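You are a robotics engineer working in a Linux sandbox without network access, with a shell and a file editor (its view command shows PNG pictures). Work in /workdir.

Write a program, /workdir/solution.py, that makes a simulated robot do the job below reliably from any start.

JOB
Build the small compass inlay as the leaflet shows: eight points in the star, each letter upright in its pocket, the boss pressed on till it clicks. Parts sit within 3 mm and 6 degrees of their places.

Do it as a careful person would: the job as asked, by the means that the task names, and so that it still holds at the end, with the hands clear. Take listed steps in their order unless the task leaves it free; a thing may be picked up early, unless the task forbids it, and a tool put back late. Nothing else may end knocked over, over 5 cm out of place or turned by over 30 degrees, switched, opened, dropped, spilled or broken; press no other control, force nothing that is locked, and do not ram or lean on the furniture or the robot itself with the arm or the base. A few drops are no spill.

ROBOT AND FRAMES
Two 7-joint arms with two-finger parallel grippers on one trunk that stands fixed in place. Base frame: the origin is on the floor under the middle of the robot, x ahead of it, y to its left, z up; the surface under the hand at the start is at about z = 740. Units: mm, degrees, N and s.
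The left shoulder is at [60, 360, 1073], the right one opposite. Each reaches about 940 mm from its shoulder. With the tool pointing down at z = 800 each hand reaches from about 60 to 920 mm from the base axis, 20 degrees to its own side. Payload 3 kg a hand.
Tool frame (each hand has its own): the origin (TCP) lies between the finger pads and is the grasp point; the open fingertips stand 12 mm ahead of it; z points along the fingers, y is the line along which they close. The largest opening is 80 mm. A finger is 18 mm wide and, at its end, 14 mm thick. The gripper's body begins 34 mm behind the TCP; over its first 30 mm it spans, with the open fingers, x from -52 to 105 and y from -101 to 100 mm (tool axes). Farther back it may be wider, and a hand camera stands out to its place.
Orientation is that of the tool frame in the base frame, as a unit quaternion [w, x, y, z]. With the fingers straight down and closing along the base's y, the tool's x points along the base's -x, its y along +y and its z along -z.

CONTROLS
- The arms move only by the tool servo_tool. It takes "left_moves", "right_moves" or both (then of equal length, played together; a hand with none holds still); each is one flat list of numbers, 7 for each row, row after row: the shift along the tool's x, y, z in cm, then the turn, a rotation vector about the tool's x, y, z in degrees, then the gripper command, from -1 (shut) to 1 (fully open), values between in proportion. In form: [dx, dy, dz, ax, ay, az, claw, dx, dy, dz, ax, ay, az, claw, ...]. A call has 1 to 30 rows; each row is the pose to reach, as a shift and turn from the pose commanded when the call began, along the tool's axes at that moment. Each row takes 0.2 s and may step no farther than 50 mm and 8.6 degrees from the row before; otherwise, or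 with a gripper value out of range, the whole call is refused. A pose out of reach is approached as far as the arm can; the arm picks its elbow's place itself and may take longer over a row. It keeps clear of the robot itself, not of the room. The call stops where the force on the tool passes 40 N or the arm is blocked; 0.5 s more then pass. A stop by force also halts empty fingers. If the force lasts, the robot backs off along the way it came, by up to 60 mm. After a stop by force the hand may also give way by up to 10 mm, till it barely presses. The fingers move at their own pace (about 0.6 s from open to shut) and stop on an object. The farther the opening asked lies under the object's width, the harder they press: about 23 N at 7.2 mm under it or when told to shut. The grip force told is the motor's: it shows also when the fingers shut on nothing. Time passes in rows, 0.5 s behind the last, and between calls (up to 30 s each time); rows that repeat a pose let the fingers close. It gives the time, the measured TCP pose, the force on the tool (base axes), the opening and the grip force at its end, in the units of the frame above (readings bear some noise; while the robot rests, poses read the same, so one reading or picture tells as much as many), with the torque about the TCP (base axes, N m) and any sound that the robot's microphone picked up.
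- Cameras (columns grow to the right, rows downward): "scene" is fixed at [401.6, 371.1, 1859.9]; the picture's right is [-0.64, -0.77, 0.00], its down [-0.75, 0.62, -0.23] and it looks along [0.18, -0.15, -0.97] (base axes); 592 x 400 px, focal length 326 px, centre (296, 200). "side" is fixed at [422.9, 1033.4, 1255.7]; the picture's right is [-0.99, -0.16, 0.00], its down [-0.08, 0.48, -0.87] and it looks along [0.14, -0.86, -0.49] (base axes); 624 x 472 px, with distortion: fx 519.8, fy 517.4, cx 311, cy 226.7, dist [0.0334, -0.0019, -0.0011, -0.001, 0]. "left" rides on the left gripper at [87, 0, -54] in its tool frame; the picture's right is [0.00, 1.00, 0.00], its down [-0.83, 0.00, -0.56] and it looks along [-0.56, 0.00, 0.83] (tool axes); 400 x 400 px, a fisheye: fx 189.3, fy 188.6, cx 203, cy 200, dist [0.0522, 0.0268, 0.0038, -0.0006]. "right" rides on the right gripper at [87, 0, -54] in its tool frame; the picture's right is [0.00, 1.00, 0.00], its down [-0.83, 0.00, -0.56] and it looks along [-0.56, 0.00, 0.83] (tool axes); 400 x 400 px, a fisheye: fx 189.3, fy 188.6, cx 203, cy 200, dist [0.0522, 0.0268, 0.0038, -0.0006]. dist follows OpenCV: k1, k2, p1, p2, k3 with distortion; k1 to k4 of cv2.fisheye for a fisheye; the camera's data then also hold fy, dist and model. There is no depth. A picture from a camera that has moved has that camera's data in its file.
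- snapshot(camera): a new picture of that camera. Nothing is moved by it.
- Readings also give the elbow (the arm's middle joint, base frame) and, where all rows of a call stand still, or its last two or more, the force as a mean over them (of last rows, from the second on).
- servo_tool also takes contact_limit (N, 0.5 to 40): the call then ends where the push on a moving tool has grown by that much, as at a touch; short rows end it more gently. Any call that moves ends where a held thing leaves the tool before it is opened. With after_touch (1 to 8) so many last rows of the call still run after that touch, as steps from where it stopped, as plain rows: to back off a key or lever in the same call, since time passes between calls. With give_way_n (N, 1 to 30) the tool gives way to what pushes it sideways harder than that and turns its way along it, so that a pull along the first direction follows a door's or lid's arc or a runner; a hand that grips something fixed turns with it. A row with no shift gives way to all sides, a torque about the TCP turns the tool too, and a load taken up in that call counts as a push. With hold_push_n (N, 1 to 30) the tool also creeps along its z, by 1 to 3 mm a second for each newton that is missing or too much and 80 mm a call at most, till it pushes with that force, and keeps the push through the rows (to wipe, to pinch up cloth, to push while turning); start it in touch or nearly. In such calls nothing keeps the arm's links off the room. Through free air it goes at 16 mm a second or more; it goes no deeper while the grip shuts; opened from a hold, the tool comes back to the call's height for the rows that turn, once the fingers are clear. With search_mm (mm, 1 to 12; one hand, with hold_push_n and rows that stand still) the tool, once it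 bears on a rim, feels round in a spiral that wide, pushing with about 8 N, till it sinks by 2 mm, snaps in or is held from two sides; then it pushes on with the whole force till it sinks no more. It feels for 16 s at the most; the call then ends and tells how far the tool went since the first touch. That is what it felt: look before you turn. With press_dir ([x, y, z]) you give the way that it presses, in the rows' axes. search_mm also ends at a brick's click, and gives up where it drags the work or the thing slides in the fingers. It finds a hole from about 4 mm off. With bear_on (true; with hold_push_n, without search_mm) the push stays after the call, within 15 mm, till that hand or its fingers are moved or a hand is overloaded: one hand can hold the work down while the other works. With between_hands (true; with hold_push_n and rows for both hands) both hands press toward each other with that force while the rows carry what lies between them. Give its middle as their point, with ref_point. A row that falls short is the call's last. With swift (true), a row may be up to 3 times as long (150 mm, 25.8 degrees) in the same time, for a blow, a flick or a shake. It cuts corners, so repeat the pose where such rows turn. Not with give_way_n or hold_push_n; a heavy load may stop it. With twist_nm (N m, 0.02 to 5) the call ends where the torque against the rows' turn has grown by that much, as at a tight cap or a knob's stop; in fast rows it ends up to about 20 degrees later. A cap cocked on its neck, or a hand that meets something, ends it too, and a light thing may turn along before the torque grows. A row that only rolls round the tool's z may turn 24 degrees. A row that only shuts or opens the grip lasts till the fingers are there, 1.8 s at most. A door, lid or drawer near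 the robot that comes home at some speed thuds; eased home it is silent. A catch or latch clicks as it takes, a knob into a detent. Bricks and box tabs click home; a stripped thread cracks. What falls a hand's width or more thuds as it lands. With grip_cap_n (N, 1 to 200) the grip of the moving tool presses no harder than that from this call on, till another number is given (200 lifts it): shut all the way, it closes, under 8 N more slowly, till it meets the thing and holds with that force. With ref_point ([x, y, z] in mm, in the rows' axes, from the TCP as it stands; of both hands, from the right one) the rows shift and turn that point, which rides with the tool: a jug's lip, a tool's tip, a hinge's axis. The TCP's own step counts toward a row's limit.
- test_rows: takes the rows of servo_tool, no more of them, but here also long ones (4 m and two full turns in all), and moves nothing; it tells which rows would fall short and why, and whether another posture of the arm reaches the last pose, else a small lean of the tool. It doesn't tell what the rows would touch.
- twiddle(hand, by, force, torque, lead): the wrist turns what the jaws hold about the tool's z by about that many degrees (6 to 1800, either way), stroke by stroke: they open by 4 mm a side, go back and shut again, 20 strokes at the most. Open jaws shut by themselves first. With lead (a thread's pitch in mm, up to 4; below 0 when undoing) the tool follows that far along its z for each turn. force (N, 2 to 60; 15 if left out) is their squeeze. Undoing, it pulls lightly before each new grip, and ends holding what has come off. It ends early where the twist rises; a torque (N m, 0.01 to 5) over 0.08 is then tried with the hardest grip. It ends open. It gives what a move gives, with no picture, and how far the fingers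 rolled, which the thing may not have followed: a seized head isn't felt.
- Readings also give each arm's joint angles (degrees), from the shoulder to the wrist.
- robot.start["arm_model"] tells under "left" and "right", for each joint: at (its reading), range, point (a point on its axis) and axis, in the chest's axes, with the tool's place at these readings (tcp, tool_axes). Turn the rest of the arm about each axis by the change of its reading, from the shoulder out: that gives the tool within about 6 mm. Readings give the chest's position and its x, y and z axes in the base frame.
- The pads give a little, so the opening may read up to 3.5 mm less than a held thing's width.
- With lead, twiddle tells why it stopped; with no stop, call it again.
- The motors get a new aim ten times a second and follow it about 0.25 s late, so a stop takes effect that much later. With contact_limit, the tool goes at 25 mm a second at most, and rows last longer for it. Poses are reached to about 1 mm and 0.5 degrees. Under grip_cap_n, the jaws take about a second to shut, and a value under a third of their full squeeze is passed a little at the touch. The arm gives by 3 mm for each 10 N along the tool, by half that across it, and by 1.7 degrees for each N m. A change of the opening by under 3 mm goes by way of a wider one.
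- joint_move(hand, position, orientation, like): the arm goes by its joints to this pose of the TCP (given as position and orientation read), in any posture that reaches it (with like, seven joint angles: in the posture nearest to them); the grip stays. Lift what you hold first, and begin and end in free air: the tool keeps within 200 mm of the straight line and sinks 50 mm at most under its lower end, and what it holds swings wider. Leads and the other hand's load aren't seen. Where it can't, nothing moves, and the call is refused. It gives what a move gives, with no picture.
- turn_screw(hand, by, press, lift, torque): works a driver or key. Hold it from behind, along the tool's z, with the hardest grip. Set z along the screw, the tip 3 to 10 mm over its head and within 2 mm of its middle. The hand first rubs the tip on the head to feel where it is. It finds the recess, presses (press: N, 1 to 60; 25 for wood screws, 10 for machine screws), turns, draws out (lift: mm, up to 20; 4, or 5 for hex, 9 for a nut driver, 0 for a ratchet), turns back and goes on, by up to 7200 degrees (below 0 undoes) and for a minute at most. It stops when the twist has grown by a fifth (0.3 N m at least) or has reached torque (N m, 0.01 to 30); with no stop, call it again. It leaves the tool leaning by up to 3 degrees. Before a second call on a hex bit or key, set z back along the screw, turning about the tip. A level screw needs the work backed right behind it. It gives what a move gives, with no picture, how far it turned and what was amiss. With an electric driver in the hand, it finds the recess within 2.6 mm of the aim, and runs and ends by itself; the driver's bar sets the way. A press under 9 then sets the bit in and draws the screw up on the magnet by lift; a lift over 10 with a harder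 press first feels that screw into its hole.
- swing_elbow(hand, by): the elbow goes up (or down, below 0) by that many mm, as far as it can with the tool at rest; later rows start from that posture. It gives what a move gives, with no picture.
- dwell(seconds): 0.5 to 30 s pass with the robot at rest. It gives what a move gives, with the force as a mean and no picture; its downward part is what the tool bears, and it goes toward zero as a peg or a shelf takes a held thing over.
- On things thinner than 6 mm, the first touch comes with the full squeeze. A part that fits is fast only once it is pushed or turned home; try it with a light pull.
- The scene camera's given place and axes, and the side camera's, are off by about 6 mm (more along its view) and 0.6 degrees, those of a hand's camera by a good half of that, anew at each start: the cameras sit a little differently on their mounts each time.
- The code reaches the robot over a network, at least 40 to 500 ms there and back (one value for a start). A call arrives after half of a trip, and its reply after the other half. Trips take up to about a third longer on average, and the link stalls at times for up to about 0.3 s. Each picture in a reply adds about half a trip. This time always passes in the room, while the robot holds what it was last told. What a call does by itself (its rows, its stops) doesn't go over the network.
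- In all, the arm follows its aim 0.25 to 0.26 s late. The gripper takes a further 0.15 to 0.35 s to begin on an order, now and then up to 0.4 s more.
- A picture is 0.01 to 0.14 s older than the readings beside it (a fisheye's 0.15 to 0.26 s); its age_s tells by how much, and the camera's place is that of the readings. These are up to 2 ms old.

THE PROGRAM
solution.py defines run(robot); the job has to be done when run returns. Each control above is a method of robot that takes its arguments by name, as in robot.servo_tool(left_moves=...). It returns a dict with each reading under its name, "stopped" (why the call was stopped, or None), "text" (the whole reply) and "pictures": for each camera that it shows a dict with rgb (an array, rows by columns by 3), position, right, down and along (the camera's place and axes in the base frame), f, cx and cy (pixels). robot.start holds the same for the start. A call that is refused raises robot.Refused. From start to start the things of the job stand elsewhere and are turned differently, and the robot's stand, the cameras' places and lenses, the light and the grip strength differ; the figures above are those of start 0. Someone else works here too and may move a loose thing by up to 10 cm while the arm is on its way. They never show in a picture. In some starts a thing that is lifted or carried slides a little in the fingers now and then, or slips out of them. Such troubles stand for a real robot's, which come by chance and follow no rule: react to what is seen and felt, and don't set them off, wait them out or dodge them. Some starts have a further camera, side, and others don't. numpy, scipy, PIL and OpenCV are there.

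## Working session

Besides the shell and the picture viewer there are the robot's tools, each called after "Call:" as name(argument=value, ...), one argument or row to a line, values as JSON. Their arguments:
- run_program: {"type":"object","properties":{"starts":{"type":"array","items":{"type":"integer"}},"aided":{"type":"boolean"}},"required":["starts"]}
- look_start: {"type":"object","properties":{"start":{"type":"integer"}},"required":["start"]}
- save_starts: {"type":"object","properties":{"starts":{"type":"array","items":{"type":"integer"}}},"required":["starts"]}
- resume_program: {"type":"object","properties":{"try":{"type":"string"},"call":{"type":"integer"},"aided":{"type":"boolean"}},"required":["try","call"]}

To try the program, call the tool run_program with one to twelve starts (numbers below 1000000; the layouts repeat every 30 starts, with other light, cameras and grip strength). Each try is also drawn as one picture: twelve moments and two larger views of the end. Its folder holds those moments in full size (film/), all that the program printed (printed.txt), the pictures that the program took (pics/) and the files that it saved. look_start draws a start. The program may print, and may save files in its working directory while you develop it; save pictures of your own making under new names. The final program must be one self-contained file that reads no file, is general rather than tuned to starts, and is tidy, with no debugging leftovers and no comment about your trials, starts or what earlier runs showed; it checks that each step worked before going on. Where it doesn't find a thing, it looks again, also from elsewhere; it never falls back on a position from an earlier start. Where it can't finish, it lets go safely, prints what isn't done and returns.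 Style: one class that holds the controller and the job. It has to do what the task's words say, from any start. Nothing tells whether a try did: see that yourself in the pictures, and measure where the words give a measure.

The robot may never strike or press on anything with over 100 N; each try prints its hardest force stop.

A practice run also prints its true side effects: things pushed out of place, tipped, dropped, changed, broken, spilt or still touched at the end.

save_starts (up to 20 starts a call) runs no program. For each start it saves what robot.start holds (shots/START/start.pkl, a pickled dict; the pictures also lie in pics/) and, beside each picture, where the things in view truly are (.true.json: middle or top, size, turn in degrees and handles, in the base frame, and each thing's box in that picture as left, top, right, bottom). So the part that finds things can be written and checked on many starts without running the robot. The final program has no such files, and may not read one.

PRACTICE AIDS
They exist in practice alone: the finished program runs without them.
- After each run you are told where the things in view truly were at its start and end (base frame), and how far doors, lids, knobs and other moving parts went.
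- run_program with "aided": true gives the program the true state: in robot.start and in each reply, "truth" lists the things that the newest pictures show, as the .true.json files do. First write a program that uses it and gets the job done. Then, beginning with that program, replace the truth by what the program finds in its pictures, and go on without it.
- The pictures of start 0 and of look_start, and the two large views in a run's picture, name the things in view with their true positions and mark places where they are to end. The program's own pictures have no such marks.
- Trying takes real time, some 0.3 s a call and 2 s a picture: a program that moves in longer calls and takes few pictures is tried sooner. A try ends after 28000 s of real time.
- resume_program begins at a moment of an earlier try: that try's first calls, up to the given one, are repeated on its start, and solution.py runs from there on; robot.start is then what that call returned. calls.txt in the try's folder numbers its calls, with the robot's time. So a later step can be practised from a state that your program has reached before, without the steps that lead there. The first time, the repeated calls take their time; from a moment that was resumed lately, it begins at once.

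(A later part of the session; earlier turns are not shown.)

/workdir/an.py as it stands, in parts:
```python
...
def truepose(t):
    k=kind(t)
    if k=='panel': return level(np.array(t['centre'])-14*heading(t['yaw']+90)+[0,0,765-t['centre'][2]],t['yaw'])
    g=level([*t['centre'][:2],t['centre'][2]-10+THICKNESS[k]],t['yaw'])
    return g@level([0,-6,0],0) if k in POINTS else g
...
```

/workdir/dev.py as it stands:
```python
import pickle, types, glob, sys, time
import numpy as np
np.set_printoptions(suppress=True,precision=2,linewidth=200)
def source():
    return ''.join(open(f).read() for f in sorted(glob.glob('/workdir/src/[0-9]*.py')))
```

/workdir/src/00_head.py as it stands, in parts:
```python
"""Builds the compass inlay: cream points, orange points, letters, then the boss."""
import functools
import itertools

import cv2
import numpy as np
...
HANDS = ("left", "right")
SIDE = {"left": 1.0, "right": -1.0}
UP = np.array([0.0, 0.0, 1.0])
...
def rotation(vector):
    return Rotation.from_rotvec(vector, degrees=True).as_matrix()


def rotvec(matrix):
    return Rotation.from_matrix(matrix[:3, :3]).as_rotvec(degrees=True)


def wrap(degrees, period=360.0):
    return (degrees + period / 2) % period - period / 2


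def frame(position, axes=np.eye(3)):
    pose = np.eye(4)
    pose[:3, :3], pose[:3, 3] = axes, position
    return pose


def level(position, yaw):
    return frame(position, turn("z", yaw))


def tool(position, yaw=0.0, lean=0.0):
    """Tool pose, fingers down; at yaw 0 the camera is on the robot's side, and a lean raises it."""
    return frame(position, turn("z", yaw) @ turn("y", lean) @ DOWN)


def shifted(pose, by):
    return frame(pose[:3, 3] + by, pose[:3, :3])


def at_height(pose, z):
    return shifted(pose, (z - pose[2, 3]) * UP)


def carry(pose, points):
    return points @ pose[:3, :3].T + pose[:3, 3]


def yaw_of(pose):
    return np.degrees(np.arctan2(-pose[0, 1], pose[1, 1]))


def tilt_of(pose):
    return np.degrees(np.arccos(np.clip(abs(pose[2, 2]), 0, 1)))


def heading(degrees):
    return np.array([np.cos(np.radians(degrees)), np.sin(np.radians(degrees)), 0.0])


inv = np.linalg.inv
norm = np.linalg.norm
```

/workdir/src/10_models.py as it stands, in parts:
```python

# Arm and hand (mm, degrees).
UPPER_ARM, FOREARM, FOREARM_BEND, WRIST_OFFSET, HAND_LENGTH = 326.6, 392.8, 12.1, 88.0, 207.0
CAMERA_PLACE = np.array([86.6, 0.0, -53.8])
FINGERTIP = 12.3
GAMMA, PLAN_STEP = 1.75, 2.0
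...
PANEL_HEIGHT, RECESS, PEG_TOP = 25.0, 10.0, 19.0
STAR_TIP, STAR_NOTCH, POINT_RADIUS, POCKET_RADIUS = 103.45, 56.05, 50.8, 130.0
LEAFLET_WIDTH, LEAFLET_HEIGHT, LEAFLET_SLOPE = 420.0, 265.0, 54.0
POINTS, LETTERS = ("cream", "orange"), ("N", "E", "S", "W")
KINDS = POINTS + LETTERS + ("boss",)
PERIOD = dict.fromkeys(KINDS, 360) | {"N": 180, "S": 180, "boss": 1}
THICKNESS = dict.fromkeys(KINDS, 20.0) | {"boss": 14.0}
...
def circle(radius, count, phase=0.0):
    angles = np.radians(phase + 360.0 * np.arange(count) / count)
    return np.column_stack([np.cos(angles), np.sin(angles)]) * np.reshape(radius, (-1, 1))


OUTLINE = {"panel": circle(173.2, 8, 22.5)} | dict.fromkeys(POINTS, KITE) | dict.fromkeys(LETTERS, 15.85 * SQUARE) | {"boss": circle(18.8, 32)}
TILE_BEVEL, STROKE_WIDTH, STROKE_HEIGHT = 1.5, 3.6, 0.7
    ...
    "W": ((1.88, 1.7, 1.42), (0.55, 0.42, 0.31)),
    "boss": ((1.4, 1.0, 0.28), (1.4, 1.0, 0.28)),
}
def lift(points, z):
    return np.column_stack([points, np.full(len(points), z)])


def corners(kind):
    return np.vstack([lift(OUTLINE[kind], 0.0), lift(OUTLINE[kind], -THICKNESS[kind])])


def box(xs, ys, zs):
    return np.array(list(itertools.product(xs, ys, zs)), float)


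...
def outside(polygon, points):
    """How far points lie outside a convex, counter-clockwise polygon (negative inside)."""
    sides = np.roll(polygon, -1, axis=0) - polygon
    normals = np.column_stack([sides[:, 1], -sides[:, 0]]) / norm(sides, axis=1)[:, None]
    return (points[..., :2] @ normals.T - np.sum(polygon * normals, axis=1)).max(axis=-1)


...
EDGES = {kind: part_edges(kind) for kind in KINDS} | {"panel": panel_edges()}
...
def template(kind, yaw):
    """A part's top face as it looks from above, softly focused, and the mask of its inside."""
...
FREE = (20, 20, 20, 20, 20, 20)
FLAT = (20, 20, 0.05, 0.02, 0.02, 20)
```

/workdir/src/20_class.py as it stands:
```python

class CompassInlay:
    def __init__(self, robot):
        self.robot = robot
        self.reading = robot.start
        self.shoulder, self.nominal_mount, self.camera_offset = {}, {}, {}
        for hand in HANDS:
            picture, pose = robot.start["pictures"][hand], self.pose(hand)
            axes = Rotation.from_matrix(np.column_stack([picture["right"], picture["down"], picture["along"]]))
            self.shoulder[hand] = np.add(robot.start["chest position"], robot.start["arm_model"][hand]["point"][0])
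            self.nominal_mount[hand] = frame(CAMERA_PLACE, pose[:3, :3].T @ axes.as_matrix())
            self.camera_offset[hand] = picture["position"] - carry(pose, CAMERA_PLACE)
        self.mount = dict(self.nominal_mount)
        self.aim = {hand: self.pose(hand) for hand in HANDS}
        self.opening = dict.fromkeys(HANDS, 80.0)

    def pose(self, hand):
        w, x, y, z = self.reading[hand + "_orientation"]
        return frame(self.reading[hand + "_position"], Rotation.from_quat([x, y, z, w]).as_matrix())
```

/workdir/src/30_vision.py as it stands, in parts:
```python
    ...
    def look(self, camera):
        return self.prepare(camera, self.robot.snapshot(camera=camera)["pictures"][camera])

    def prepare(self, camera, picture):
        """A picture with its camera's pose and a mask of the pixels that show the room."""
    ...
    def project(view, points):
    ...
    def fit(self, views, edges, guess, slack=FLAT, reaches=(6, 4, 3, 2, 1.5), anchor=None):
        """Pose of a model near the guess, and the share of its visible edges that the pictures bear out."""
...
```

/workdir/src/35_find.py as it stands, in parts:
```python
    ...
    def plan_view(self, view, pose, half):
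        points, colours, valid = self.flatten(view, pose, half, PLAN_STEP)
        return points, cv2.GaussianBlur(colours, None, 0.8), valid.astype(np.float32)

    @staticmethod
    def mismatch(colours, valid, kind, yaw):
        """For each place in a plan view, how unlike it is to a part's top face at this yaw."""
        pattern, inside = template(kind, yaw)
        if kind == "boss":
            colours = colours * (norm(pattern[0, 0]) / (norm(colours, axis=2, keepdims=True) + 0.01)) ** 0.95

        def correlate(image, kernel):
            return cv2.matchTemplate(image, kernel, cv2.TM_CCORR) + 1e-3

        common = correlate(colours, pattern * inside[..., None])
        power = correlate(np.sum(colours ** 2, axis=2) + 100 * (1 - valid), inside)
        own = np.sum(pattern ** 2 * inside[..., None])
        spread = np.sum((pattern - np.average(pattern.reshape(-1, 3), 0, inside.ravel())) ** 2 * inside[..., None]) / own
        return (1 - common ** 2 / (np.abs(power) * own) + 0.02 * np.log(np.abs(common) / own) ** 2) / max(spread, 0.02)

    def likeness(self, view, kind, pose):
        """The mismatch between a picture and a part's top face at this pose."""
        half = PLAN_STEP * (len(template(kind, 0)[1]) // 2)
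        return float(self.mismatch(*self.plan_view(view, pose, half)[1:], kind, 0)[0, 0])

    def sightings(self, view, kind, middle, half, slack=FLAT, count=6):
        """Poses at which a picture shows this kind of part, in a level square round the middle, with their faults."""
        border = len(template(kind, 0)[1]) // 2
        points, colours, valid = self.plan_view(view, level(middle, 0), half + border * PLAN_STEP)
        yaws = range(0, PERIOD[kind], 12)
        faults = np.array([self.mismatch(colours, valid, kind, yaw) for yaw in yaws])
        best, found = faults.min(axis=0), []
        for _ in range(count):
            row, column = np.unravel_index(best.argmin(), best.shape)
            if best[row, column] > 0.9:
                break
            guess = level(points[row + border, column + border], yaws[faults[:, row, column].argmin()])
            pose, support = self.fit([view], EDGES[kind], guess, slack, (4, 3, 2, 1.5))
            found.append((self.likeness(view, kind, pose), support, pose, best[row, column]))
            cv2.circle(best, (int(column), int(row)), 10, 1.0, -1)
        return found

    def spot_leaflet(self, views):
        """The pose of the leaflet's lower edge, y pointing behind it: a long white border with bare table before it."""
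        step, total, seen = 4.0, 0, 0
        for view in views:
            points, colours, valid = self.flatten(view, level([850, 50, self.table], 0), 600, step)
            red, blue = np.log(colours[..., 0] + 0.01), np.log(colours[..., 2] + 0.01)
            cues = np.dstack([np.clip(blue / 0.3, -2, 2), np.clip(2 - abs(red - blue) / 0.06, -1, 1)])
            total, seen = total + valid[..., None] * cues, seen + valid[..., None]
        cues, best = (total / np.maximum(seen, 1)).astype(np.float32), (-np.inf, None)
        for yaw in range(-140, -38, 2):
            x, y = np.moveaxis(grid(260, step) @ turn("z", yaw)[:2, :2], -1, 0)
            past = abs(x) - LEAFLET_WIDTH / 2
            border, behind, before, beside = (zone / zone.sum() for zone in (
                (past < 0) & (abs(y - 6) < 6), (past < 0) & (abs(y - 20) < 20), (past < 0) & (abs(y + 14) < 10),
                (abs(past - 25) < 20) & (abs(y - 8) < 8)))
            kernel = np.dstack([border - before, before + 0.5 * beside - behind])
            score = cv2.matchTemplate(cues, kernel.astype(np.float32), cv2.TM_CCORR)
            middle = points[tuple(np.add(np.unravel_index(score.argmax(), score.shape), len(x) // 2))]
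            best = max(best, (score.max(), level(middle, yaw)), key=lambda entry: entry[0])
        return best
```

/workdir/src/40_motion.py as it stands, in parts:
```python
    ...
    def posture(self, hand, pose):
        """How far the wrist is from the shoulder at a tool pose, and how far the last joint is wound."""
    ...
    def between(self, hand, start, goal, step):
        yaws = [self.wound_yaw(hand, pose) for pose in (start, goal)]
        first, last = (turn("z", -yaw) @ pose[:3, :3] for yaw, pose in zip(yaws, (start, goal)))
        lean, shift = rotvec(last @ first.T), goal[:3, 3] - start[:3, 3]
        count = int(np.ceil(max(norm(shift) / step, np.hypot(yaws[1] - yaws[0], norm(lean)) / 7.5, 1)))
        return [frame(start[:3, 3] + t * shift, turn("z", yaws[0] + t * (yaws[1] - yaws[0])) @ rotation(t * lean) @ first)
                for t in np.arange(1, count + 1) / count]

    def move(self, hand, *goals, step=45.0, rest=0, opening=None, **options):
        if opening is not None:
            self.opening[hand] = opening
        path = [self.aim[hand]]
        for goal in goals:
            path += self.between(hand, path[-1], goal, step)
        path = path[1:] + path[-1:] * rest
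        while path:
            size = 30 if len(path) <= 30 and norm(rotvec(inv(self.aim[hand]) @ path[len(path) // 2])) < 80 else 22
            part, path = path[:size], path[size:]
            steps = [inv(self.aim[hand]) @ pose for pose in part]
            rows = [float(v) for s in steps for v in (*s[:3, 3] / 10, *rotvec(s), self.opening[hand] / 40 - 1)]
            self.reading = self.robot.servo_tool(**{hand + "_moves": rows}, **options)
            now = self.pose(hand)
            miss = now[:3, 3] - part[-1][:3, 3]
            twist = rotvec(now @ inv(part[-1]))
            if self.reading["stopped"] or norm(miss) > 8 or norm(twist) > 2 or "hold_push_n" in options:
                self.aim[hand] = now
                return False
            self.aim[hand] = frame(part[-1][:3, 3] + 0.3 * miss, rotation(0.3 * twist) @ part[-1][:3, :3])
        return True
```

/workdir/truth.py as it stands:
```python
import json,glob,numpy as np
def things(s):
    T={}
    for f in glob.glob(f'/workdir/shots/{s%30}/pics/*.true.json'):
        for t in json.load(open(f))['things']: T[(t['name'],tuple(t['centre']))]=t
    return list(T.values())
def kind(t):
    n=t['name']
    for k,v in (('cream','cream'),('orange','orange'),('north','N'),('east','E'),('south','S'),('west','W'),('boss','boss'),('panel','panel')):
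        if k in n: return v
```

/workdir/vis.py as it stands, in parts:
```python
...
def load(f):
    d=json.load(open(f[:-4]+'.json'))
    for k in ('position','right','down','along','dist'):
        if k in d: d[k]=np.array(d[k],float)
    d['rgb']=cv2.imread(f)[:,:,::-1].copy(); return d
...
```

```bash
cd /workdir; sed -i 's/"boss": ((1.4, 1.0, 0.28), (1.4, 1.0, 0.28))/"boss": ((1.11, 0.74, 0.17), (1.11, 0.74, 0.17))/' src/10_models.py; sed -i 's/max(spread, 0.02)/max(spread, 0.025)/' src/35_find.py; python t12.py boss | grep -v '^[0-9]'; cat > t16.py <<'E'
from an import *
ims=[]
for s in range(30):
    st=pickle.load(open(f'shots/{s}/start.pkl','rb')); c=CompassInlay(types.SimpleNamespace(start=st))
    if 'side' not in st['pictures']: continue
    v=c.prepare('side',st['pictures']['side'])
    for h in HANDS:
        T=c.pose(h); p=c.project(v,carry(T,np.array([20,0,-50.]))); d=norm(T[:3,3]-v['pose'][:3,3])
        if not(60<p[0]<560 and 60<p[1]<410): continue
        r=170*v['f']/d; sc=200/r
        M=np.array([[sc,0,200-sc*p[0]],[0,sc,200-sc*p[1]]]); im=cv2.warpAffine(st['pictures']['side']['rgb'][:,:,::-1],M,(400,400),flags=cv2.INTER_CUBIC)
        q=c.project(v,carry(T,np.array([[-52,-101,-34],[105,-101,-34],[105,100,-34],[-52,100,-34.]])))@M[:,:2].T+M[:,2]
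        cv2.polylines(im,[np.round(q).astype(np.int32)],True,(0,255,0),1)
        ims.append((d,carry(inv(T),v['pose'][:3,3]).round(),im))
ims.sort(key=lambda e:abs(e[1][2])/e[0]+e[0]/3000); print([e[:2] for e in ims[:4]])
cv2.imwrite('v/a.png',np.hstack([e[2] for e in ims[:4]]))
E
python t16.py
```

```text
boss true best: median [0.35 0.33 0.98 0.27 0.86] worst [0.46 0.27 0.81 0.27 0.46]
    false 0 2 [  0.72   0.12   0.4    0.09 242.74] S [1092.66  419.8 ]
    false 0 2 [  0.72   0.22   0.5    0.12 233.94] S [1088.3   442.95]
    false 0 2 [  0.79   0.24   0.45   0.32 244.67] S [1090.52  404.99]
    false 23 2 [  0.8    0.37   0.56   0.36 287.61] cream [1101.27  280.24]
[(np.float64(936.459678790283), array([ 340., -869.,  -83.])), (np.float64(743.2223758741391), array([ 484., -550., -124.])), (np.float64(772.4477781701491), array([ 411.,  642., -124.])), (np.float64(757.0296757723571), array([ 354., -657., -126.]))]
```

View /workdir/v/a.png

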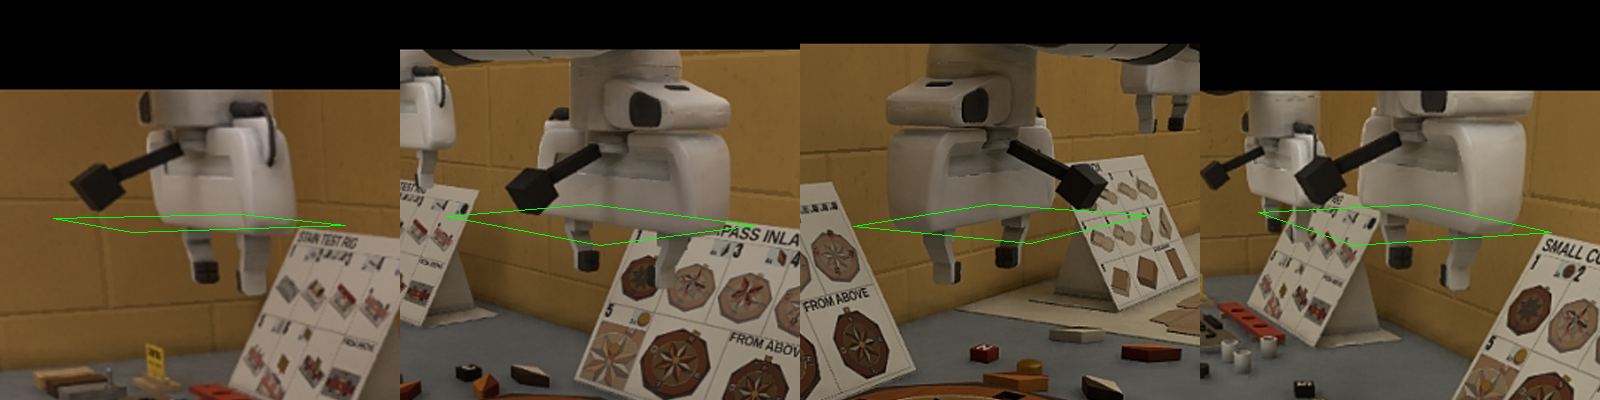

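```bash
cd /workdir; python - <<'E'
s=open('src/10_models.py').read()
s=s.replace("UPPER_ARM, FOREARM, FOREARM_BEND, WRIST_OFFSET, HAND_LENGTH = 326.6, 392.8, 12.1, 88.0, 207.0\n","UPPER_ARM, FOREARM, FOREARM_BEND, WRIST_OFFSET, HAND_LENGTH = 326.6, 392.8, 12.1, 88.0, 207.0\nLONGEST_SPAN, WIDEST_ROLL = 716.0, 152.0\n")
s=s.replace("103.45, 56.05, 50.8, 130.0","103.45, 56.05, 51.8, 130.0")
s=s.replace('OUTLINE = {"panel": circle(173.2, 8, 22.5)} |','OUTLINE = {"panel": circle(173.2, 8, 22.5), "peg": circle(7.5, 8)} |')
s+='''HELD = (20, 0.05, 20, 0.05, 20, 0.05)

# The steps of the leaflet; each place is a part's pose in the panel's frame.
ARMS = ("north", "north-east", "east", "south-east", "south", "south-west", "west", "north-west")
STEPS = [[Place(f"{ARMS[arm]} point", kind, level(RECESS * UP, -45 * arm) @ level([0, POINT_RADIUS, 0], 0))
          for arm in range(first, 8, 2)] for first, kind in enumerate(POINTS)]
STEPS += [[Place(f"letter {kind}", kind, level(POCKET_RADIUS * heading(90 - 90 * quarter) + RECESS * UP, 0))
           for quarter, kind in enumerate(LETTERS)],
          [Place("boss", "boss", level((RECESS + THICKNESS["boss"]) * UP, 0))]]
PLACES = [place for step in STEPS for place in step]

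# Grips: the tool's yaws in a part's frame, the opening that reads when it is held, and the leans to choose from.
GRIP_YAWS = dict.fromkeys(POINTS, (67.5, 112.5, 247.5, 292.5)) | dict.fromkeys(LETTERS, (0, 90, 180, 270)) | {"boss": range(0, 360, 20)}
GRIP_WIDTH = dict.fromkeys(POINTS, 37.8) | dict.fromkeys(LETTERS, 31.0) | {"boss": 37.1}
LEANS, SKEWS, GRIP_DEPTH = (0, -10, 10, 20, 28, 34, 40), (0, -10, 10, -20, 20, -30, 30), 12.0
HAND_SHELL = np.vstack([box((-42, 32), np.linspace(-101, 101, 11), (-34,)), box((-45, 45), (-101, 101), (-100,)),
                        box((70, 105), (-18, 18), (-36,))])
# How a part is brought to its place: how far outwards of it, and at what height above it it can first touch.
ENTRY = {"cream": (-3.0, 10.0), "orange": (2.0, 20.0), "boss": (0.0, 9.0)} | dict.fromkeys(LETTERS, (0.0, 10.0))


def grip_pose(yaw, lean, depth):
    """Tool pose in a part's frame, with the fingers' lowest corner this deep under its top."""
    pose = tool([0, 0, 0], yaw, lean)
    pad = carry(pose, (FINGERTIP - 4) * UP)
    return shifted(pose, -np.r_[pad[:2], fingertips(pose, 0)[:, 2].min() + depth])


def fingertips(pose, opening):
    across = opening / 2 + np.array([0, 7, 14])
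    return carry(pose, box((-9, 0, 9), np.r_[-across, across], (FINGERTIP,)))


def opening_for(kind, skew):
    return (GRIP_WIDTH[kind] + 1) / np.cos(np.radians(skew)) + 18 * np.tan(np.radians(abs(skew))) + 10
'''
s=s.replace("\n# Arm and hand",'''
Place = collections.namedtuple("Place", "name kind pose")
Grip = collections.namedtuple("Grip", "hand yaw lean skew depth")

# Arm and hand''')
open('src/10_models.py','w').write(s)
s=open('src/00_head.py').read(); s=s.replace("import functools","import collections\nimport functools").replace("import itertools\n","import itertools\nfrom types import SimpleNamespace\n")
s=s.replace('''inv = np.linalg.inv''','''def apart(first, second):
    """The level distance between two poses."""
    return norm(first[:2, 3] - second[:2, 3])


inv = np.linalg.inv''')
open('src/00_head.py','w').write(s)
s=open('src/20_class.py').read()
s=s.replace('''        self.opening = dict.fromkeys(HANDS, 80.0)
''','''        self.opening = dict.fromkeys(HANDS, 80.0)
        self.table = 740.0
        self.panel = self.leaflet = self.held = self.last_seen = None
        self.parked, self.loose, self.seated, self.failures = set(), [], [], []
''')
open('src/20_class.py','w').write(s)

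s=open('src/35_find.py').read()
a=s.index("    @staticmethod\n    def mismatch"); b=s.index("    def spot_leaflet")
s=s[:a]+'''    @staticmethod
    def mismatch(colours, valid, kind, yaw):
        """For each spot of a plan view, how unlike it is to a part's top face at this yaw, and how much of that shows."""
        pattern, inside = template(kind, yaw)
        if kind == "boss":
            colours = colours * (norm(pattern[0, 0]) / (norm(colours, axis=2, keepdims=True) + 0.01)) ** 0.95

        def correlate(image, kernel):
            return np.abs(cv2.matchTemplate(image, kernel, cv2.TM_CCORR)) + 1e-2

        energy = np.sum(pattern ** 2, axis=2) * inside
        common = correlate(colours * valid[..., None], pattern * inside[..., None])
        power, own = correlate(np.sum(colours ** 2, axis=2) * valid, inside), correlate(valid, energy)
        spread = np.sum(np.var(pattern[inside > 0], axis=0)) * inside.sum() / energy.sum()
        unlike = 1 - common ** 2 / (power * own) + 0.02 * np.log(common / own) ** 2
        return unlike / max(spread, 0.025), own / energy.sum()

    def unlikeness(self, view, kind, pose):
        """The mismatch between a picture and a part's top face at this pose; None if too little of it shows."""
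        _, colours, valid = self.plan_view(view, pose, PLAN_STEP * (len(template(kind, 0)[1]) // 2))
        unlike, shown = self.mismatch(colours, valid, kind, 0)
        return unlike.item() if shown.item() > 0.5 else None

    def sightings(self, view, kind, middle, half, slack=FLAT, count=6):
        """Poses at which a picture shows this kind of part in a level square round the middle, each with its doubt."""
        border = len(template(kind, 0)[1]) // 2
        points, colours, valid = self.plan_view(view, level(middle, 0), half + border * PLAN_STEP)
        yaws = range(0, PERIOD[kind], 12)
        faults = np.array([unlike + np.maximum(3 * (0.9 - shown), 0)
                           for unlike, shown in (self.mismatch(colours, valid, kind, yaw) for yaw in yaws)])
        best, found = faults.min(axis=0), []
        for _ in range(count):
            row, column = np.unravel_index(best.argmin(), best.shape)
            if best[row, column] > 0.9:
                break
            guess = level(points[row + border, column + border], yaws[faults[:, row, column].argmin()])
            pose, support = self.fit([view], EDGES[kind], guess, slack, (4, 3, 2, 1.5))
            unlike = self.unlikeness(view, kind, pose)
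            if unlike is not None and support > 0.6 and unlike + 1 - support < 0.7:
                found.append(SimpleNamespace(kind=kind, pose=pose, doubt=unlike + 1 - support))
            cv2.circle(best, (int(column), int(row)), 10, 1.0, -1)
        return found

    def lacking(self, kind):
        """How many parts of this kind are neither in place nor known to lie about."""
        count = sum(place.kind == kind for place in self.open_places())
        return count - sum(part.kind == kind for part in self.loose + [self.held] if part)

    def on_table(self, part):
        return abs(part.pose[2, 3] - THICKNESS[part.kind] - self.table) < 0.5 and tilt_of(part.pose) < 0.5

    def lies_in(self, part, place, within):
        offset = inv(self.panel @ place.pose) @ part.pose
        return (part.kind == place.kind and norm(offset[:2, 3]) < within and abs(offset[2, 3]) < within + 2
                and tilt_of(offset) < 3 * within and abs(wrap(yaw_of(offset), PERIOD[part.kind])) < 2 * within)

    def take_stock(self, views, strays=False):
        """Brings the list of loose parts up to date; strays may lie on the panel, and aslant."""
        def gone(part):
            near = [self.unlikeness(view, part.kind, part.pose) for view in views if apart(view["pose"], part.pose) < 200]
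            return min((unlike for unlike in near if unlike is not None), default=0) > 0.8

        self.loose = [part for part in self.loose if not gone(part)]
        found = []
        for view, kind in itertools.product(views, filter(self.lacking, KINDS)):
            middle = np.r_[view["tool"][:2, 3], self.table + THICKNESS[kind]]
            found += [part for part in self.sightings(view, kind, middle, 300) if apart(part.pose, self.panel) > 172]
            if strays and apart(view["tool"], self.panel) < 350:
                middle = self.panel[:3, 3] + (THICKNESS[kind] - 5) * UP
                found += [part for part in self.sightings(view, kind, middle, 210, FREE, 8)
                          if -3 < part.pose[2, 3] - THICKNESS[kind] - self.table < 55 and apart(part.pose, self.panel) < 215
                          and not any(self.lies_in(part, place, 7) for place in self.seated)]
        for part in sorted(found, key=lambda part: part.doubt):
            if (self.lacking(part.kind) > 0 and self.leaflet_gap(part.pose[None, :3, 3]) > 15
                    and min(norm(part.pose[:2, 3] - shoulder[:2]) for shoulder in self.shoulder.values()) < 960
                    and all(apart(part.pose, other.pose) > 25 for other in self.loose)):
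                self.loose.append(part)

'''+s[b:]
open('src/35_find.py','w').write(s)

s=open('src/40_motion.py').read()
a=s.index("    def move(self")
s=s[:a]+'''    def move(self, hand, *goals, step=45.0, rest=0, opening=None, **options):
        """Moves through the goals and tells whether the tool got there; raises if a held part gets away."""
        if opening is not None:
            self.opening[hand] = opening
        path = [self.aim[hand]]
        for goal in goals:
            path += self.between(hand, path[-1], goal, step)
        path = path[1:] + path[-1:] * rest
        while path:
            start = self.aim[hand]
            size = 30 if all(norm(rotvec(inv(start) @ pose)) < 165 for pose in path[:30]) else 21
            leg, path = path[:size], path[size:]
            rows = [float(value) for row in inv(start) @ np.array(leg)
                    for value in (*row[:3, 3] / 10, *rotvec(row), self.opening[hand] / 40 - 1)]
            self.reading = self.robot.servo_tool(**{hand + "_moves": rows}, **options)
            now = self.pose(hand)
            miss, twist = now[:3, 3] - leg[-1][:3, 3], rotvec(now @ inv(leg[-1]))
            arrived = not self.reading["stopped"] and norm(miss) < 8 and norm(twist) < 2.5
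            trust = 0.3 if apart(start, now) < 60 else 0.8
            self.aim[hand] = now
            if arrived and "hold_push_n" not in options:
                self.aim[hand] = frame(leg[-1][:3, 3] + trust * miss, rotation(0.3 * twist) @ leg[-1][:3, :3])
            if self.held and self.held.hand == hand and self.reading[hand + "_width"] < self.held.width - 8:
                kind, self.held, self.last_seen = self.held.kind, None, now
                raise RuntimeError(f"the {kind} part left the fingers")
            if not arrived:
                return False
        return True

    def fail(self, hand, pose, why):
        """Gives up the present attempt; later plans shy away from this pose."""
        self.failures.append((hand, pose))
        raise RuntimeError(why)

    def settle(self, hand, goal, within=0.8):
        for _ in range(3):
            if not self.move(hand, goal, step=15, rest=1):
                self.fail(hand, goal, "the hand was held up")
            if norm((self.pose(hand) - goal)[:3, 3]) < within:
                break

    def touch(self, hand, goal, force=3.0, step=1.5):
        """Creeps towards the goal and tells whether something stopped the tool."""
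        self.move(hand, goal, step=step, contact_limit=force)
        return bool(self.reading["stopped"])

    def push(self, hand, force, **options):
        down = self.aim[hand][:3, :3].T @ -UP
        self.move(hand, self.aim[hand], rest=3, hold_push_n=force, press_dir=down.tolist(), **options)

    def inwards(self, hand, pose, distance):
        """The pose drawn this far towards the hand's shoulder."""
        outwards = np.r_[pose[:2, 3] - self.shoulder[hand][:2], 0]
        return shifted(pose, -distance * outwards / norm(outwards))

    def travel(self, hand, goal, opening=None):
        """Goes to the goal above all parts, drawing back where the straight way would overreach or graze the leaflet."""
        for other in set(HANDS) - {hand} - self.parked:
            self.park(other)
        self.parked.discard(hand)
        self.route(hand, goal, opening)

    def route(self, hand, goal, opening):
        start, end = (at_height(pose, max(pose[2, 3], self.table + 80)) for pose in (self.aim[hand], goal))

        def way(backs):
            return [start, self.inwards(hand, start, backs[0]), self.inwards(hand, end, backs[1]), end]

        def trouble(backs):
            poses = [pose for pair in itertools.pairwise(way(backs)) for pose in self.between(hand, *pair, 40)]
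            return (max(max(self.posture(hand, pose)[0] for pose in poses) - LONGEST_SPAN + 4, 0)
                    + max(25 - self.leaflet_gap(np.vstack([carry(pose, HAND_SHELL) for pose in poses])), 0) + sum(backs) / 100)

        backs = (0, 0) if trouble((0, 0)) == 0 else min(itertools.product((0, 50, 120), repeat=2), key=trouble)
        stops = [pose for before, pose in itertools.pairwise([self.aim[hand], *way(backs), goal]) if not np.allclose(before, pose)]
        if not self.move(hand, *stops, step=25 if self.held else 45, rest=4, opening=opening):
            self.fail(hand, goal, "the hand did not get through")

    def park(self, hand):
        self.route(hand, tool([380, 480 * SIDE[hand], self.table + 280]), None)
        self.parked.add(hand)

    def overlook(self, hand, spot, height, yaw=0.0, lean=0.0):
        """A picture from above a spot, or from as near to it as is easy; the yaw counts from the arm's direction."""
        x, y = np.subtract(spot[:2], self.shoulder[hand][:2])
        pose = tool([spot[0], spot[1], self.table + height], np.degrees(np.arctan2(y, x)) + yaw, lean)
        pose = self.inwards(hand, pose, np.hypot(x, y) - np.clip(np.hypot(x, y), 340, 760))
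        pose = self.inwards(hand, pose, max(30 - self.leaflet_gap(carry(pose, HAND_SHELL)), 0) * 1.5)
        self.travel(hand, pose, None if self.held else 80)
        return self.look(hand)

    def nearer_hand(self, pose):
        return self.held.hand if self.held else min(HANDS, key=lambda hand: norm(pose[:2, 3] - self.shoulder[hand][:2]))
'''
open('src/40_motion.py','w').write(s)
E
cat > src/45_plan.py <<'E'

    # ------------------------------------------------------------------ planning

    def leaflet_gap(self, points):
        if self.leaflet is None:
            return np.inf
        x, y, z = carry(inv(self.leaflet), points).T
        before = z * np.cos(np.radians(LEAFLET_SLOPE)) - y * np.sin(np.radians(LEAFLET_SLOPE))
        return np.max([before, abs(x) - LEAFLET_WIDTH / 2, z - LEAFLET_HEIGHT], axis=0).min()

    def obstacles(self, spot, without=None):
        """Outline, level pose and top height of each thing on the table near a pose."""
        things = [(part.kind, part.pose) for part in self.loose if part is not without]
        things += [(place.kind, self.panel @ place.pose) for place in self.seated]
        near = [(OUTLINE[kind], pose, carry(pose, corners(kind))[:, 2].max() + 20 - THICKNESS[kind])
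                for kind, pose in things if apart(pose, spot) < 190]
        near += [(OUTLINE["panel"], self.panel, self.panel[2, 3]), (OUTLINE["peg"], self.panel, self.panel[2, 3] + PEG_TOP)]
        return [(outline, inv(level(pose[:3, 3], yaw_of(pose))), top) for outline, pose, top in near]

    def headroom(self, points, obstacles, margin):
        """How far each of these points can sink before it meets something."""
        ground = np.full(len(points), self.table)
        for outline, inverse, top in obstacles:
            ground = np.where(outside(outline, carry(inverse, points)) < margin, np.maximum(ground, top), ground)
        return points[:, 2] - ground

    def strain(self, hand, pose):
        """How unwelcome a tool pose is: near the arm's limits or the leaflet, or like one that has failed."""
        span, roll = self.posture(hand, pose)
        if span > LONGEST_SPAN or abs(roll + 45) > WIDEST_ROLL:
            return np.inf
        failed = sum(other == hand and apart(pose, bad) < 45 and norm(rotvec(inv(bad) @ pose)) < 15 for other, bad in self.failures)
        return (max(span - 698, 0, 270 - span) / 9 + max(abs(roll + 45) - 110, 0) / 30 + 2 * failed
                + max(25 - self.leaflet_gap(carry(pose, HAND_SHELL)), 0) / 2)

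    def grips(self, kind, pose, drop, without=None, skews=(0,)):
        """Cost and Grip for each way to hold a part at a pose, or this far above it."""
        obstacles, ways = self.obstacles(pose, without), {}
        for hand in HANDS:
            distance = norm(pose[:2, 3] - self.shoulder[hand][:2])
            leans = LEANS if distance > 760 or drop > 0 else LEANS[:3]
            for yaw, lean, skew in itertools.product(GRIP_YAWS[kind], leans, skews if distance > 790 else (0,)):
                level_with_top = pose @ grip_pose(yaw + skew, lean, 0)
                cost = self.strain(hand, shifted(level_with_top, -8 * UP)) + (lean / 25) ** 2 + abs(skew) / 8
                if cost < np.inf:
                    tips = fingertips(level_with_top, opening_for(kind, skew) - 4 * (drop > 0))
                    depth = min(self.headroom(tips, obstacles, 2.0).min() + drop, GRIP_DEPTH + abs(lean) / 10)
                    shell = self.headroom(carry(level_with_top, HAND_SHELL), obstacles, 8.0).min() - depth + max(drop, 0)
                    cost += max(4 - shell, 0) / 2
                    ways[hand, yaw, lean] = min(ways.get((hand, yaw, lean), (np.inf,)), (cost, Grip(hand, yaw, lean, skew, depth)))
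        return ways

    @staticmethod
    def pair(taking, leaving):
        """The cheapest Grip that serves at both ends of a carry, with its cost."""
        best = (np.inf, None)
        for key in sorted(taking.keys() & leaving.keys()):
            (first, grip), (second, other) = taking[key], leaving[key]
            depth = min(grip.depth, other.depth)
            bite = depth - 9 * np.sin(np.radians(abs(grip.lean)))
            cost = first + second + 0.15 * max(10 - bite, 0) + 2 * max(5.5 - bite, 0)
            if cost < best[0]:
                best = (cost, grip._replace(depth=max(depth, 5.0)))
        return best

    def seats(self, place):
        """The poses in which a part is right in this place, each with its grips."""
        turns = range(0, 360, max(PERIOD[place.kind], 90))
        poses = [place._replace(pose=place.pose @ level([0, 0, 0], yaw)) for yaw in turns]
        return [(turned, self.grips(place.kind, self.panel @ turned.pose, -2.0 if place.kind == "boss" else 6.5)) for turned in poses]

    def free_spots(self, kind, without=None):
        """Poses on bare table round the panel at which a part can be set down."""
        reach = np.abs(OUTLINE[kind]).max()
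        spots = self.panel[:2, 3] + np.vstack([circle(205 + reach, 20), circle(265 + reach, 20, 9)])
        for x, y in spots[(spots[:, 0] > 420) & (spots[:, 0] < 780) & (abs(spots[:, 1]) < 420)]:
            spot = level([x, y, self.table + THICKNESS[kind]], 0)
            around = carry(spot, lift(np.vstack([circle(radius, 16) for radius in (5, 25, reach + 15)]), 0))
            if (self.leaflet_gap(around) > 50 and all(apart(spot, bad) > 45 for _, bad in self.failures)
                    and self.headroom(around, self.obstacles(spot, without), 8.0).min() > THICKNESS[kind] - 1):
                yield spot

    def plan(self, places, hand):
        """The next carry: a part, its Grip, and its place or else a pose on the table from which it can go on."""
        seats = [seat for place in places for seat in self.seats(place)]
        parts = [part for part in self.loose if any(part.kind == place.kind for place in places)]
        best = (np.inf, None, None, None)
        for part in filter(self.on_table, parts):
            taking = self.grips(part.kind, part.pose, -2.5, part)
            for place, leaving in seats:
                cost, grip = self.pair(taking, leaving) if place.kind == part.kind else (np.inf, None)
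                if grip:
                    cost += apart(part.pose, self.panel @ place.pose) / 1000 + 0.3 * (grip.hand != hand)
                    best = min(best, (cost, part, grip, place), key=lambda plan: plan[0])
        strays = [part for part in parts if not self.on_table(part)]
        if best[0] < 3.5 and not strays:
            return best[1:]
        if strays:
            parts, best = strays, (np.inf, None, None, None)
        for part in parts:
            taking = self.grips(part.kind, part.pose, -2.5, part, SKEWS if part.kind != "boss" else (0,))
            spots = sorted(self.free_spots(part.kind, part), key=lambda spot: apart(spot, part.pose) + 3 * max(
                max(norm(spot[:2, 3] - shoulder[:2]) for shoulder in self.shoulder.values()) - 740, 0) * (part.kind in LETTERS))
            for spot, yaw in itertools.product(spots[:4], range(0, PERIOD[part.kind], 45)):
                rest = spot @ level([0, 0, 0], yaw)
                first, grip = self.pair(taking, self.grips(part.kind, rest, 0.01, part))
                again = self.grips(part.kind, rest, -2.5, part)
                second = min(self.pair(again, leaving)[0] for place, leaving in seats if place.kind == part.kind)
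                if grip:
                    cost = first + min(second, 20) + 2 + apart(part.pose, rest) / 1000
                    best = min(best, (cost, part, grip, rest), key=lambda plan: plan[0])
        if best[1] is None:
            raise RuntimeError("no part of this step is within reach")
        return best[1:]
E
cat > t17.py <<'E'
from an import *
from truth import things
def world(s):
    st=pickle.load(open(f'shots/{s}/start.pkl','rb')); c=CompassInlay(types.SimpleNamespace(start=st))
    T=things(s); c.panel=truepose([t for t in T if kind(t)=='panel'][0]); c.leaflet=c.spot_leaflet([c.prepare(k,q) for k,q in st['pictures'].items() if k!='side'])[1]
    c.loose=[SimpleNamespace(kind=kind(t),pose=truepose(t)) for t in T if kind(t) in KINDS]
    return c
if __name__=='__main__':
  for s in map(int,sys.argv[1:]):
    c=world(s); hand='left'; t0=time.time(); out=[]
    for step in STEPS:
        for n in range(10):
            places=[p for p in step if not any(p.name==q.name for q in c.seated)]
            if not places: break
            try: part,g,goal=c.plan(places,hand)
            except RuntimeError as e: out.append('FAIL '+places[0].name); break
            hand=g.hand; P=c.panel@goal.pose if isinstance(goal,Place) else goal
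            s1=c.strain(hand,part.pose@grip_pose(g.yaw+g.skew,g.lean,g.depth)); s2=c.strain(hand,P@grip_pose(g.yaw,g.lean,g.depth))
            odd=g.lean or g.skew or s1>1.5 or s2>1.5 or g.depth<6.4 or not isinstance(goal,Place)
            if odd: out.append(f"{'' if isinstance(goal,Place) else 'RELAY '}{part.kind[0]} L{g.lean}{' k%d'%g.skew if g.skew else ''} d{g.depth:.0f} {s1:.1f}/{s2:.1f}")
            if isinstance(goal,Place): c.loose=[p for p in c.loose if p is not part]; c.seated.append(goal)
            else: part.pose=goal
    print(s,round(time.time()-t0),len(c.seated),', '.join(out),flush=True)
E
python t17.py $(seq 0 14) > o1.txt & python t17.py $(seq 15 29) > o2.txt; wait; cat o1.txt o2.txt
```

```text
0 2 13 c L10 d13 0.0/0.1, S L-10 d13 1.0/0.2, RELAY N L0 d12 0.0/0.0
1 6 12 c L20 d14 0.0/0.0, c L20 d14 1.9/0.3, o L-10 d6 0.7/0.0, E L10 d8 0.0/0.0, RELAY N L0 d12 0.0/0.0, RELAY N L0 d12 0.0/0.0, RELAY N L0 d12 0.0/0.0, RELAY N L0 d12 0.0/0.0, RELAY N L0 d12 0.0/0.0, RELAY N L0 d12 0.0/0.0, RELAY N L0 d12 0.0/0.0
2 1 13 N L-10 d13 0.0/2.0
3 4 13 RELAY c L34 k10 d15 2.0/0.0, RELAY o L0 d12 0.0/0.0, S L-10 d13 0.0/0.0, RELAY N L20 d14 0.7/0.0, N L-10 d13 0.0/0.9, b L34 d12 1.4/0.0
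4 4 12 c L-10 d13 0.0/0.9, RELAY c L0 d12 0.0/0.0, FAIL south-west point, W L10 d13 0.1/0.0, N L20 d14 0.0/0.0, RELAY b L0 d12 0.0/0.0
5 3 13 o L10 d6 0.2/0.0, RELAY o L28 d15 0.3/0.0, W L-10 d13 0.0/0.0, N L-10 d13 0.0/1.8
6 2 13 c L-10 d13 0.7/0.0, c L-10 d13 inf/0.0, RELAY c L28 d15 1.6/0.0, o L10 d6 0.0/1.0, N L-10 d13 0.0/0.0, W L-10 d8 0.9/0.6
7 4 12 c L10 d13 0.0/0.0, c L-10 d13 0.7/0.0, FAIL east point, RELAY o L0 d12 0.0/0.0, W L20 d10 0.2/0.0, RELAY N L10 d13 0.0/0.0, N L20 d14 0.0/0.1
8 1 13 N L-10 d13 0.0/0.0, W L20 d10 1.1/0.0, b L-10 d12 0.0/0.0
9 2 13 W L-10 d8 0.0/0.9, RELAY N L0 d12 0.0/0.0, N L-10 d13 0.0/1.0
10 5 13 c L-10 d13 0.0/0.6, RELAY o L28 d15 2.3/0.0, RELAY N L0 d12 0.0/0.0, N L10 d13 0.0/0.0, W L28 d11 0.9/0.0
11 6 13 c L10 d13 0.0/0.0, RELAY c L20 k-10 d14 1.5/0.0, c L10 d13 0.0/0.0, o L0 d6 0.0/1.6, RELAY o L20 d14 0.3/0.0, E L10 d8 0.0/0.4, RELAY W L0 d12 0.0/0.0, N L28 d15 0.0/1.4
12 4 13 E L-10 d13 0.0/0.0, RELAY N L0 d12 0.1/0.0, N L20 d14 0.0/0.4, RELAY W L20 k10 d14 0.3/0.0
13 6 13 RELAY c L0 d12 0.0/0.0, RELAY o L0 d12 0.0/0.0, RELAY W L0 d12 0.0/0.0, RELAY N L-10 d13 0.0/0.1, N L-10 d13 0.0/0.0, b L-10 d12 0.0/0.0
14 4 13 c L-10 d13 0.1/0.0, S L-10 d8 0.0/0.0, RELAY W L0 d12 0.0/0.0, RELAY N L0 d12 0.0/0.0, N L-10 d13 0.0/0.0, b L28 d12 0.0/0.0
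15 3 13 c L-10 d13 0.0/1.8, W L10 d13 0.0/0.4, RELAY N L0 d12 0.0/0.0, b L28 d12 0.5/0.0
16 3 13 c L-10 d13 0.0/0.0, c L-10 d13 0.0/inf, RELAY o L28 k-10 d15 1.1/0.0, W L10 d13 0.0/0.0, E L-10 d13 0.0/0.0, RELAY N L0 d12 0.0/0.0, N L28 d15 0.0/0.0, b L-10 d12 0.0/0.0
17 2 13 c L10 d13 0.0/0.0, N L-10 d13 0.0/0.0, RELAY b L20 d12 1.5/0.0
18 6 13 RELAY c L-10 d13 1.5/0.0, RELAY W L0 d12 0.0/0.0, RELAY N L0 d12 0.0/0.0, N L-10 d13 0.0/0.8, RELAY b L20 d12 0.3/0.0
19 4 13 RELAY c L34 k10 d15 1.6/0.0, W L34 d12 1.6/0.0
20 1 13 N L-10 d13 0.0/0.1
21 5 13 c L10 d13 0.0/0.6, RELAY o L40 d16 1.1/0.0, RELAY o L40 d16 1.9/0.0, E L-10 d8 0.0/0.0, N L28 d15 0.0/0.0, RELAY W L0 d12 0.4/0.0
22 3 13 RELAY c L40 k20 d16 2.6/0.0, o L10 d6 0.6/0.0, E L-10 d13 0.3/0.0, N L20 d14 0.0/0.0, RELAY W L28 d15 2.7/0.0, b L10 d12 0.0/0.0
23 1 13 N L-10 d13 0.0/1.0, W L-10 d13 0.0/1.5
24 2 13 c L-10 d13 1.4/0.0, c L28 d15 2.3/0.0, N L-10 d13 0.0/0.0, W L-10 d8 0.0/0.8
25 2 13 N L10 d13 0.0/0.0
26 3 13 c L20 d14 0.0/0.0, c L28 d15 0.3/0.0, c L28 d15 2.3/0.0, RELAY o L40 k10 d16 4.0/0.0, N L20 d14 0.0/0.0, W L10 d8 0.0/1.4
27 2 13 W L-10 d13 0.0/1.5, RELAY N L0 d12 0.0/0.0, N L-10 d13 0.0/1.0
28 4 13 RELAY c L-10 d13 0.2/0.0, N L-10 d13 0.0/0.0, RELAY W L0 d12 0.0/0.0, b L28 d12 0.5/0.0
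29 1 13 N L-10 d13 0.0/0.2, W L10 d8 0.0/0.0, b L-10 d12 1.2/0.0
```

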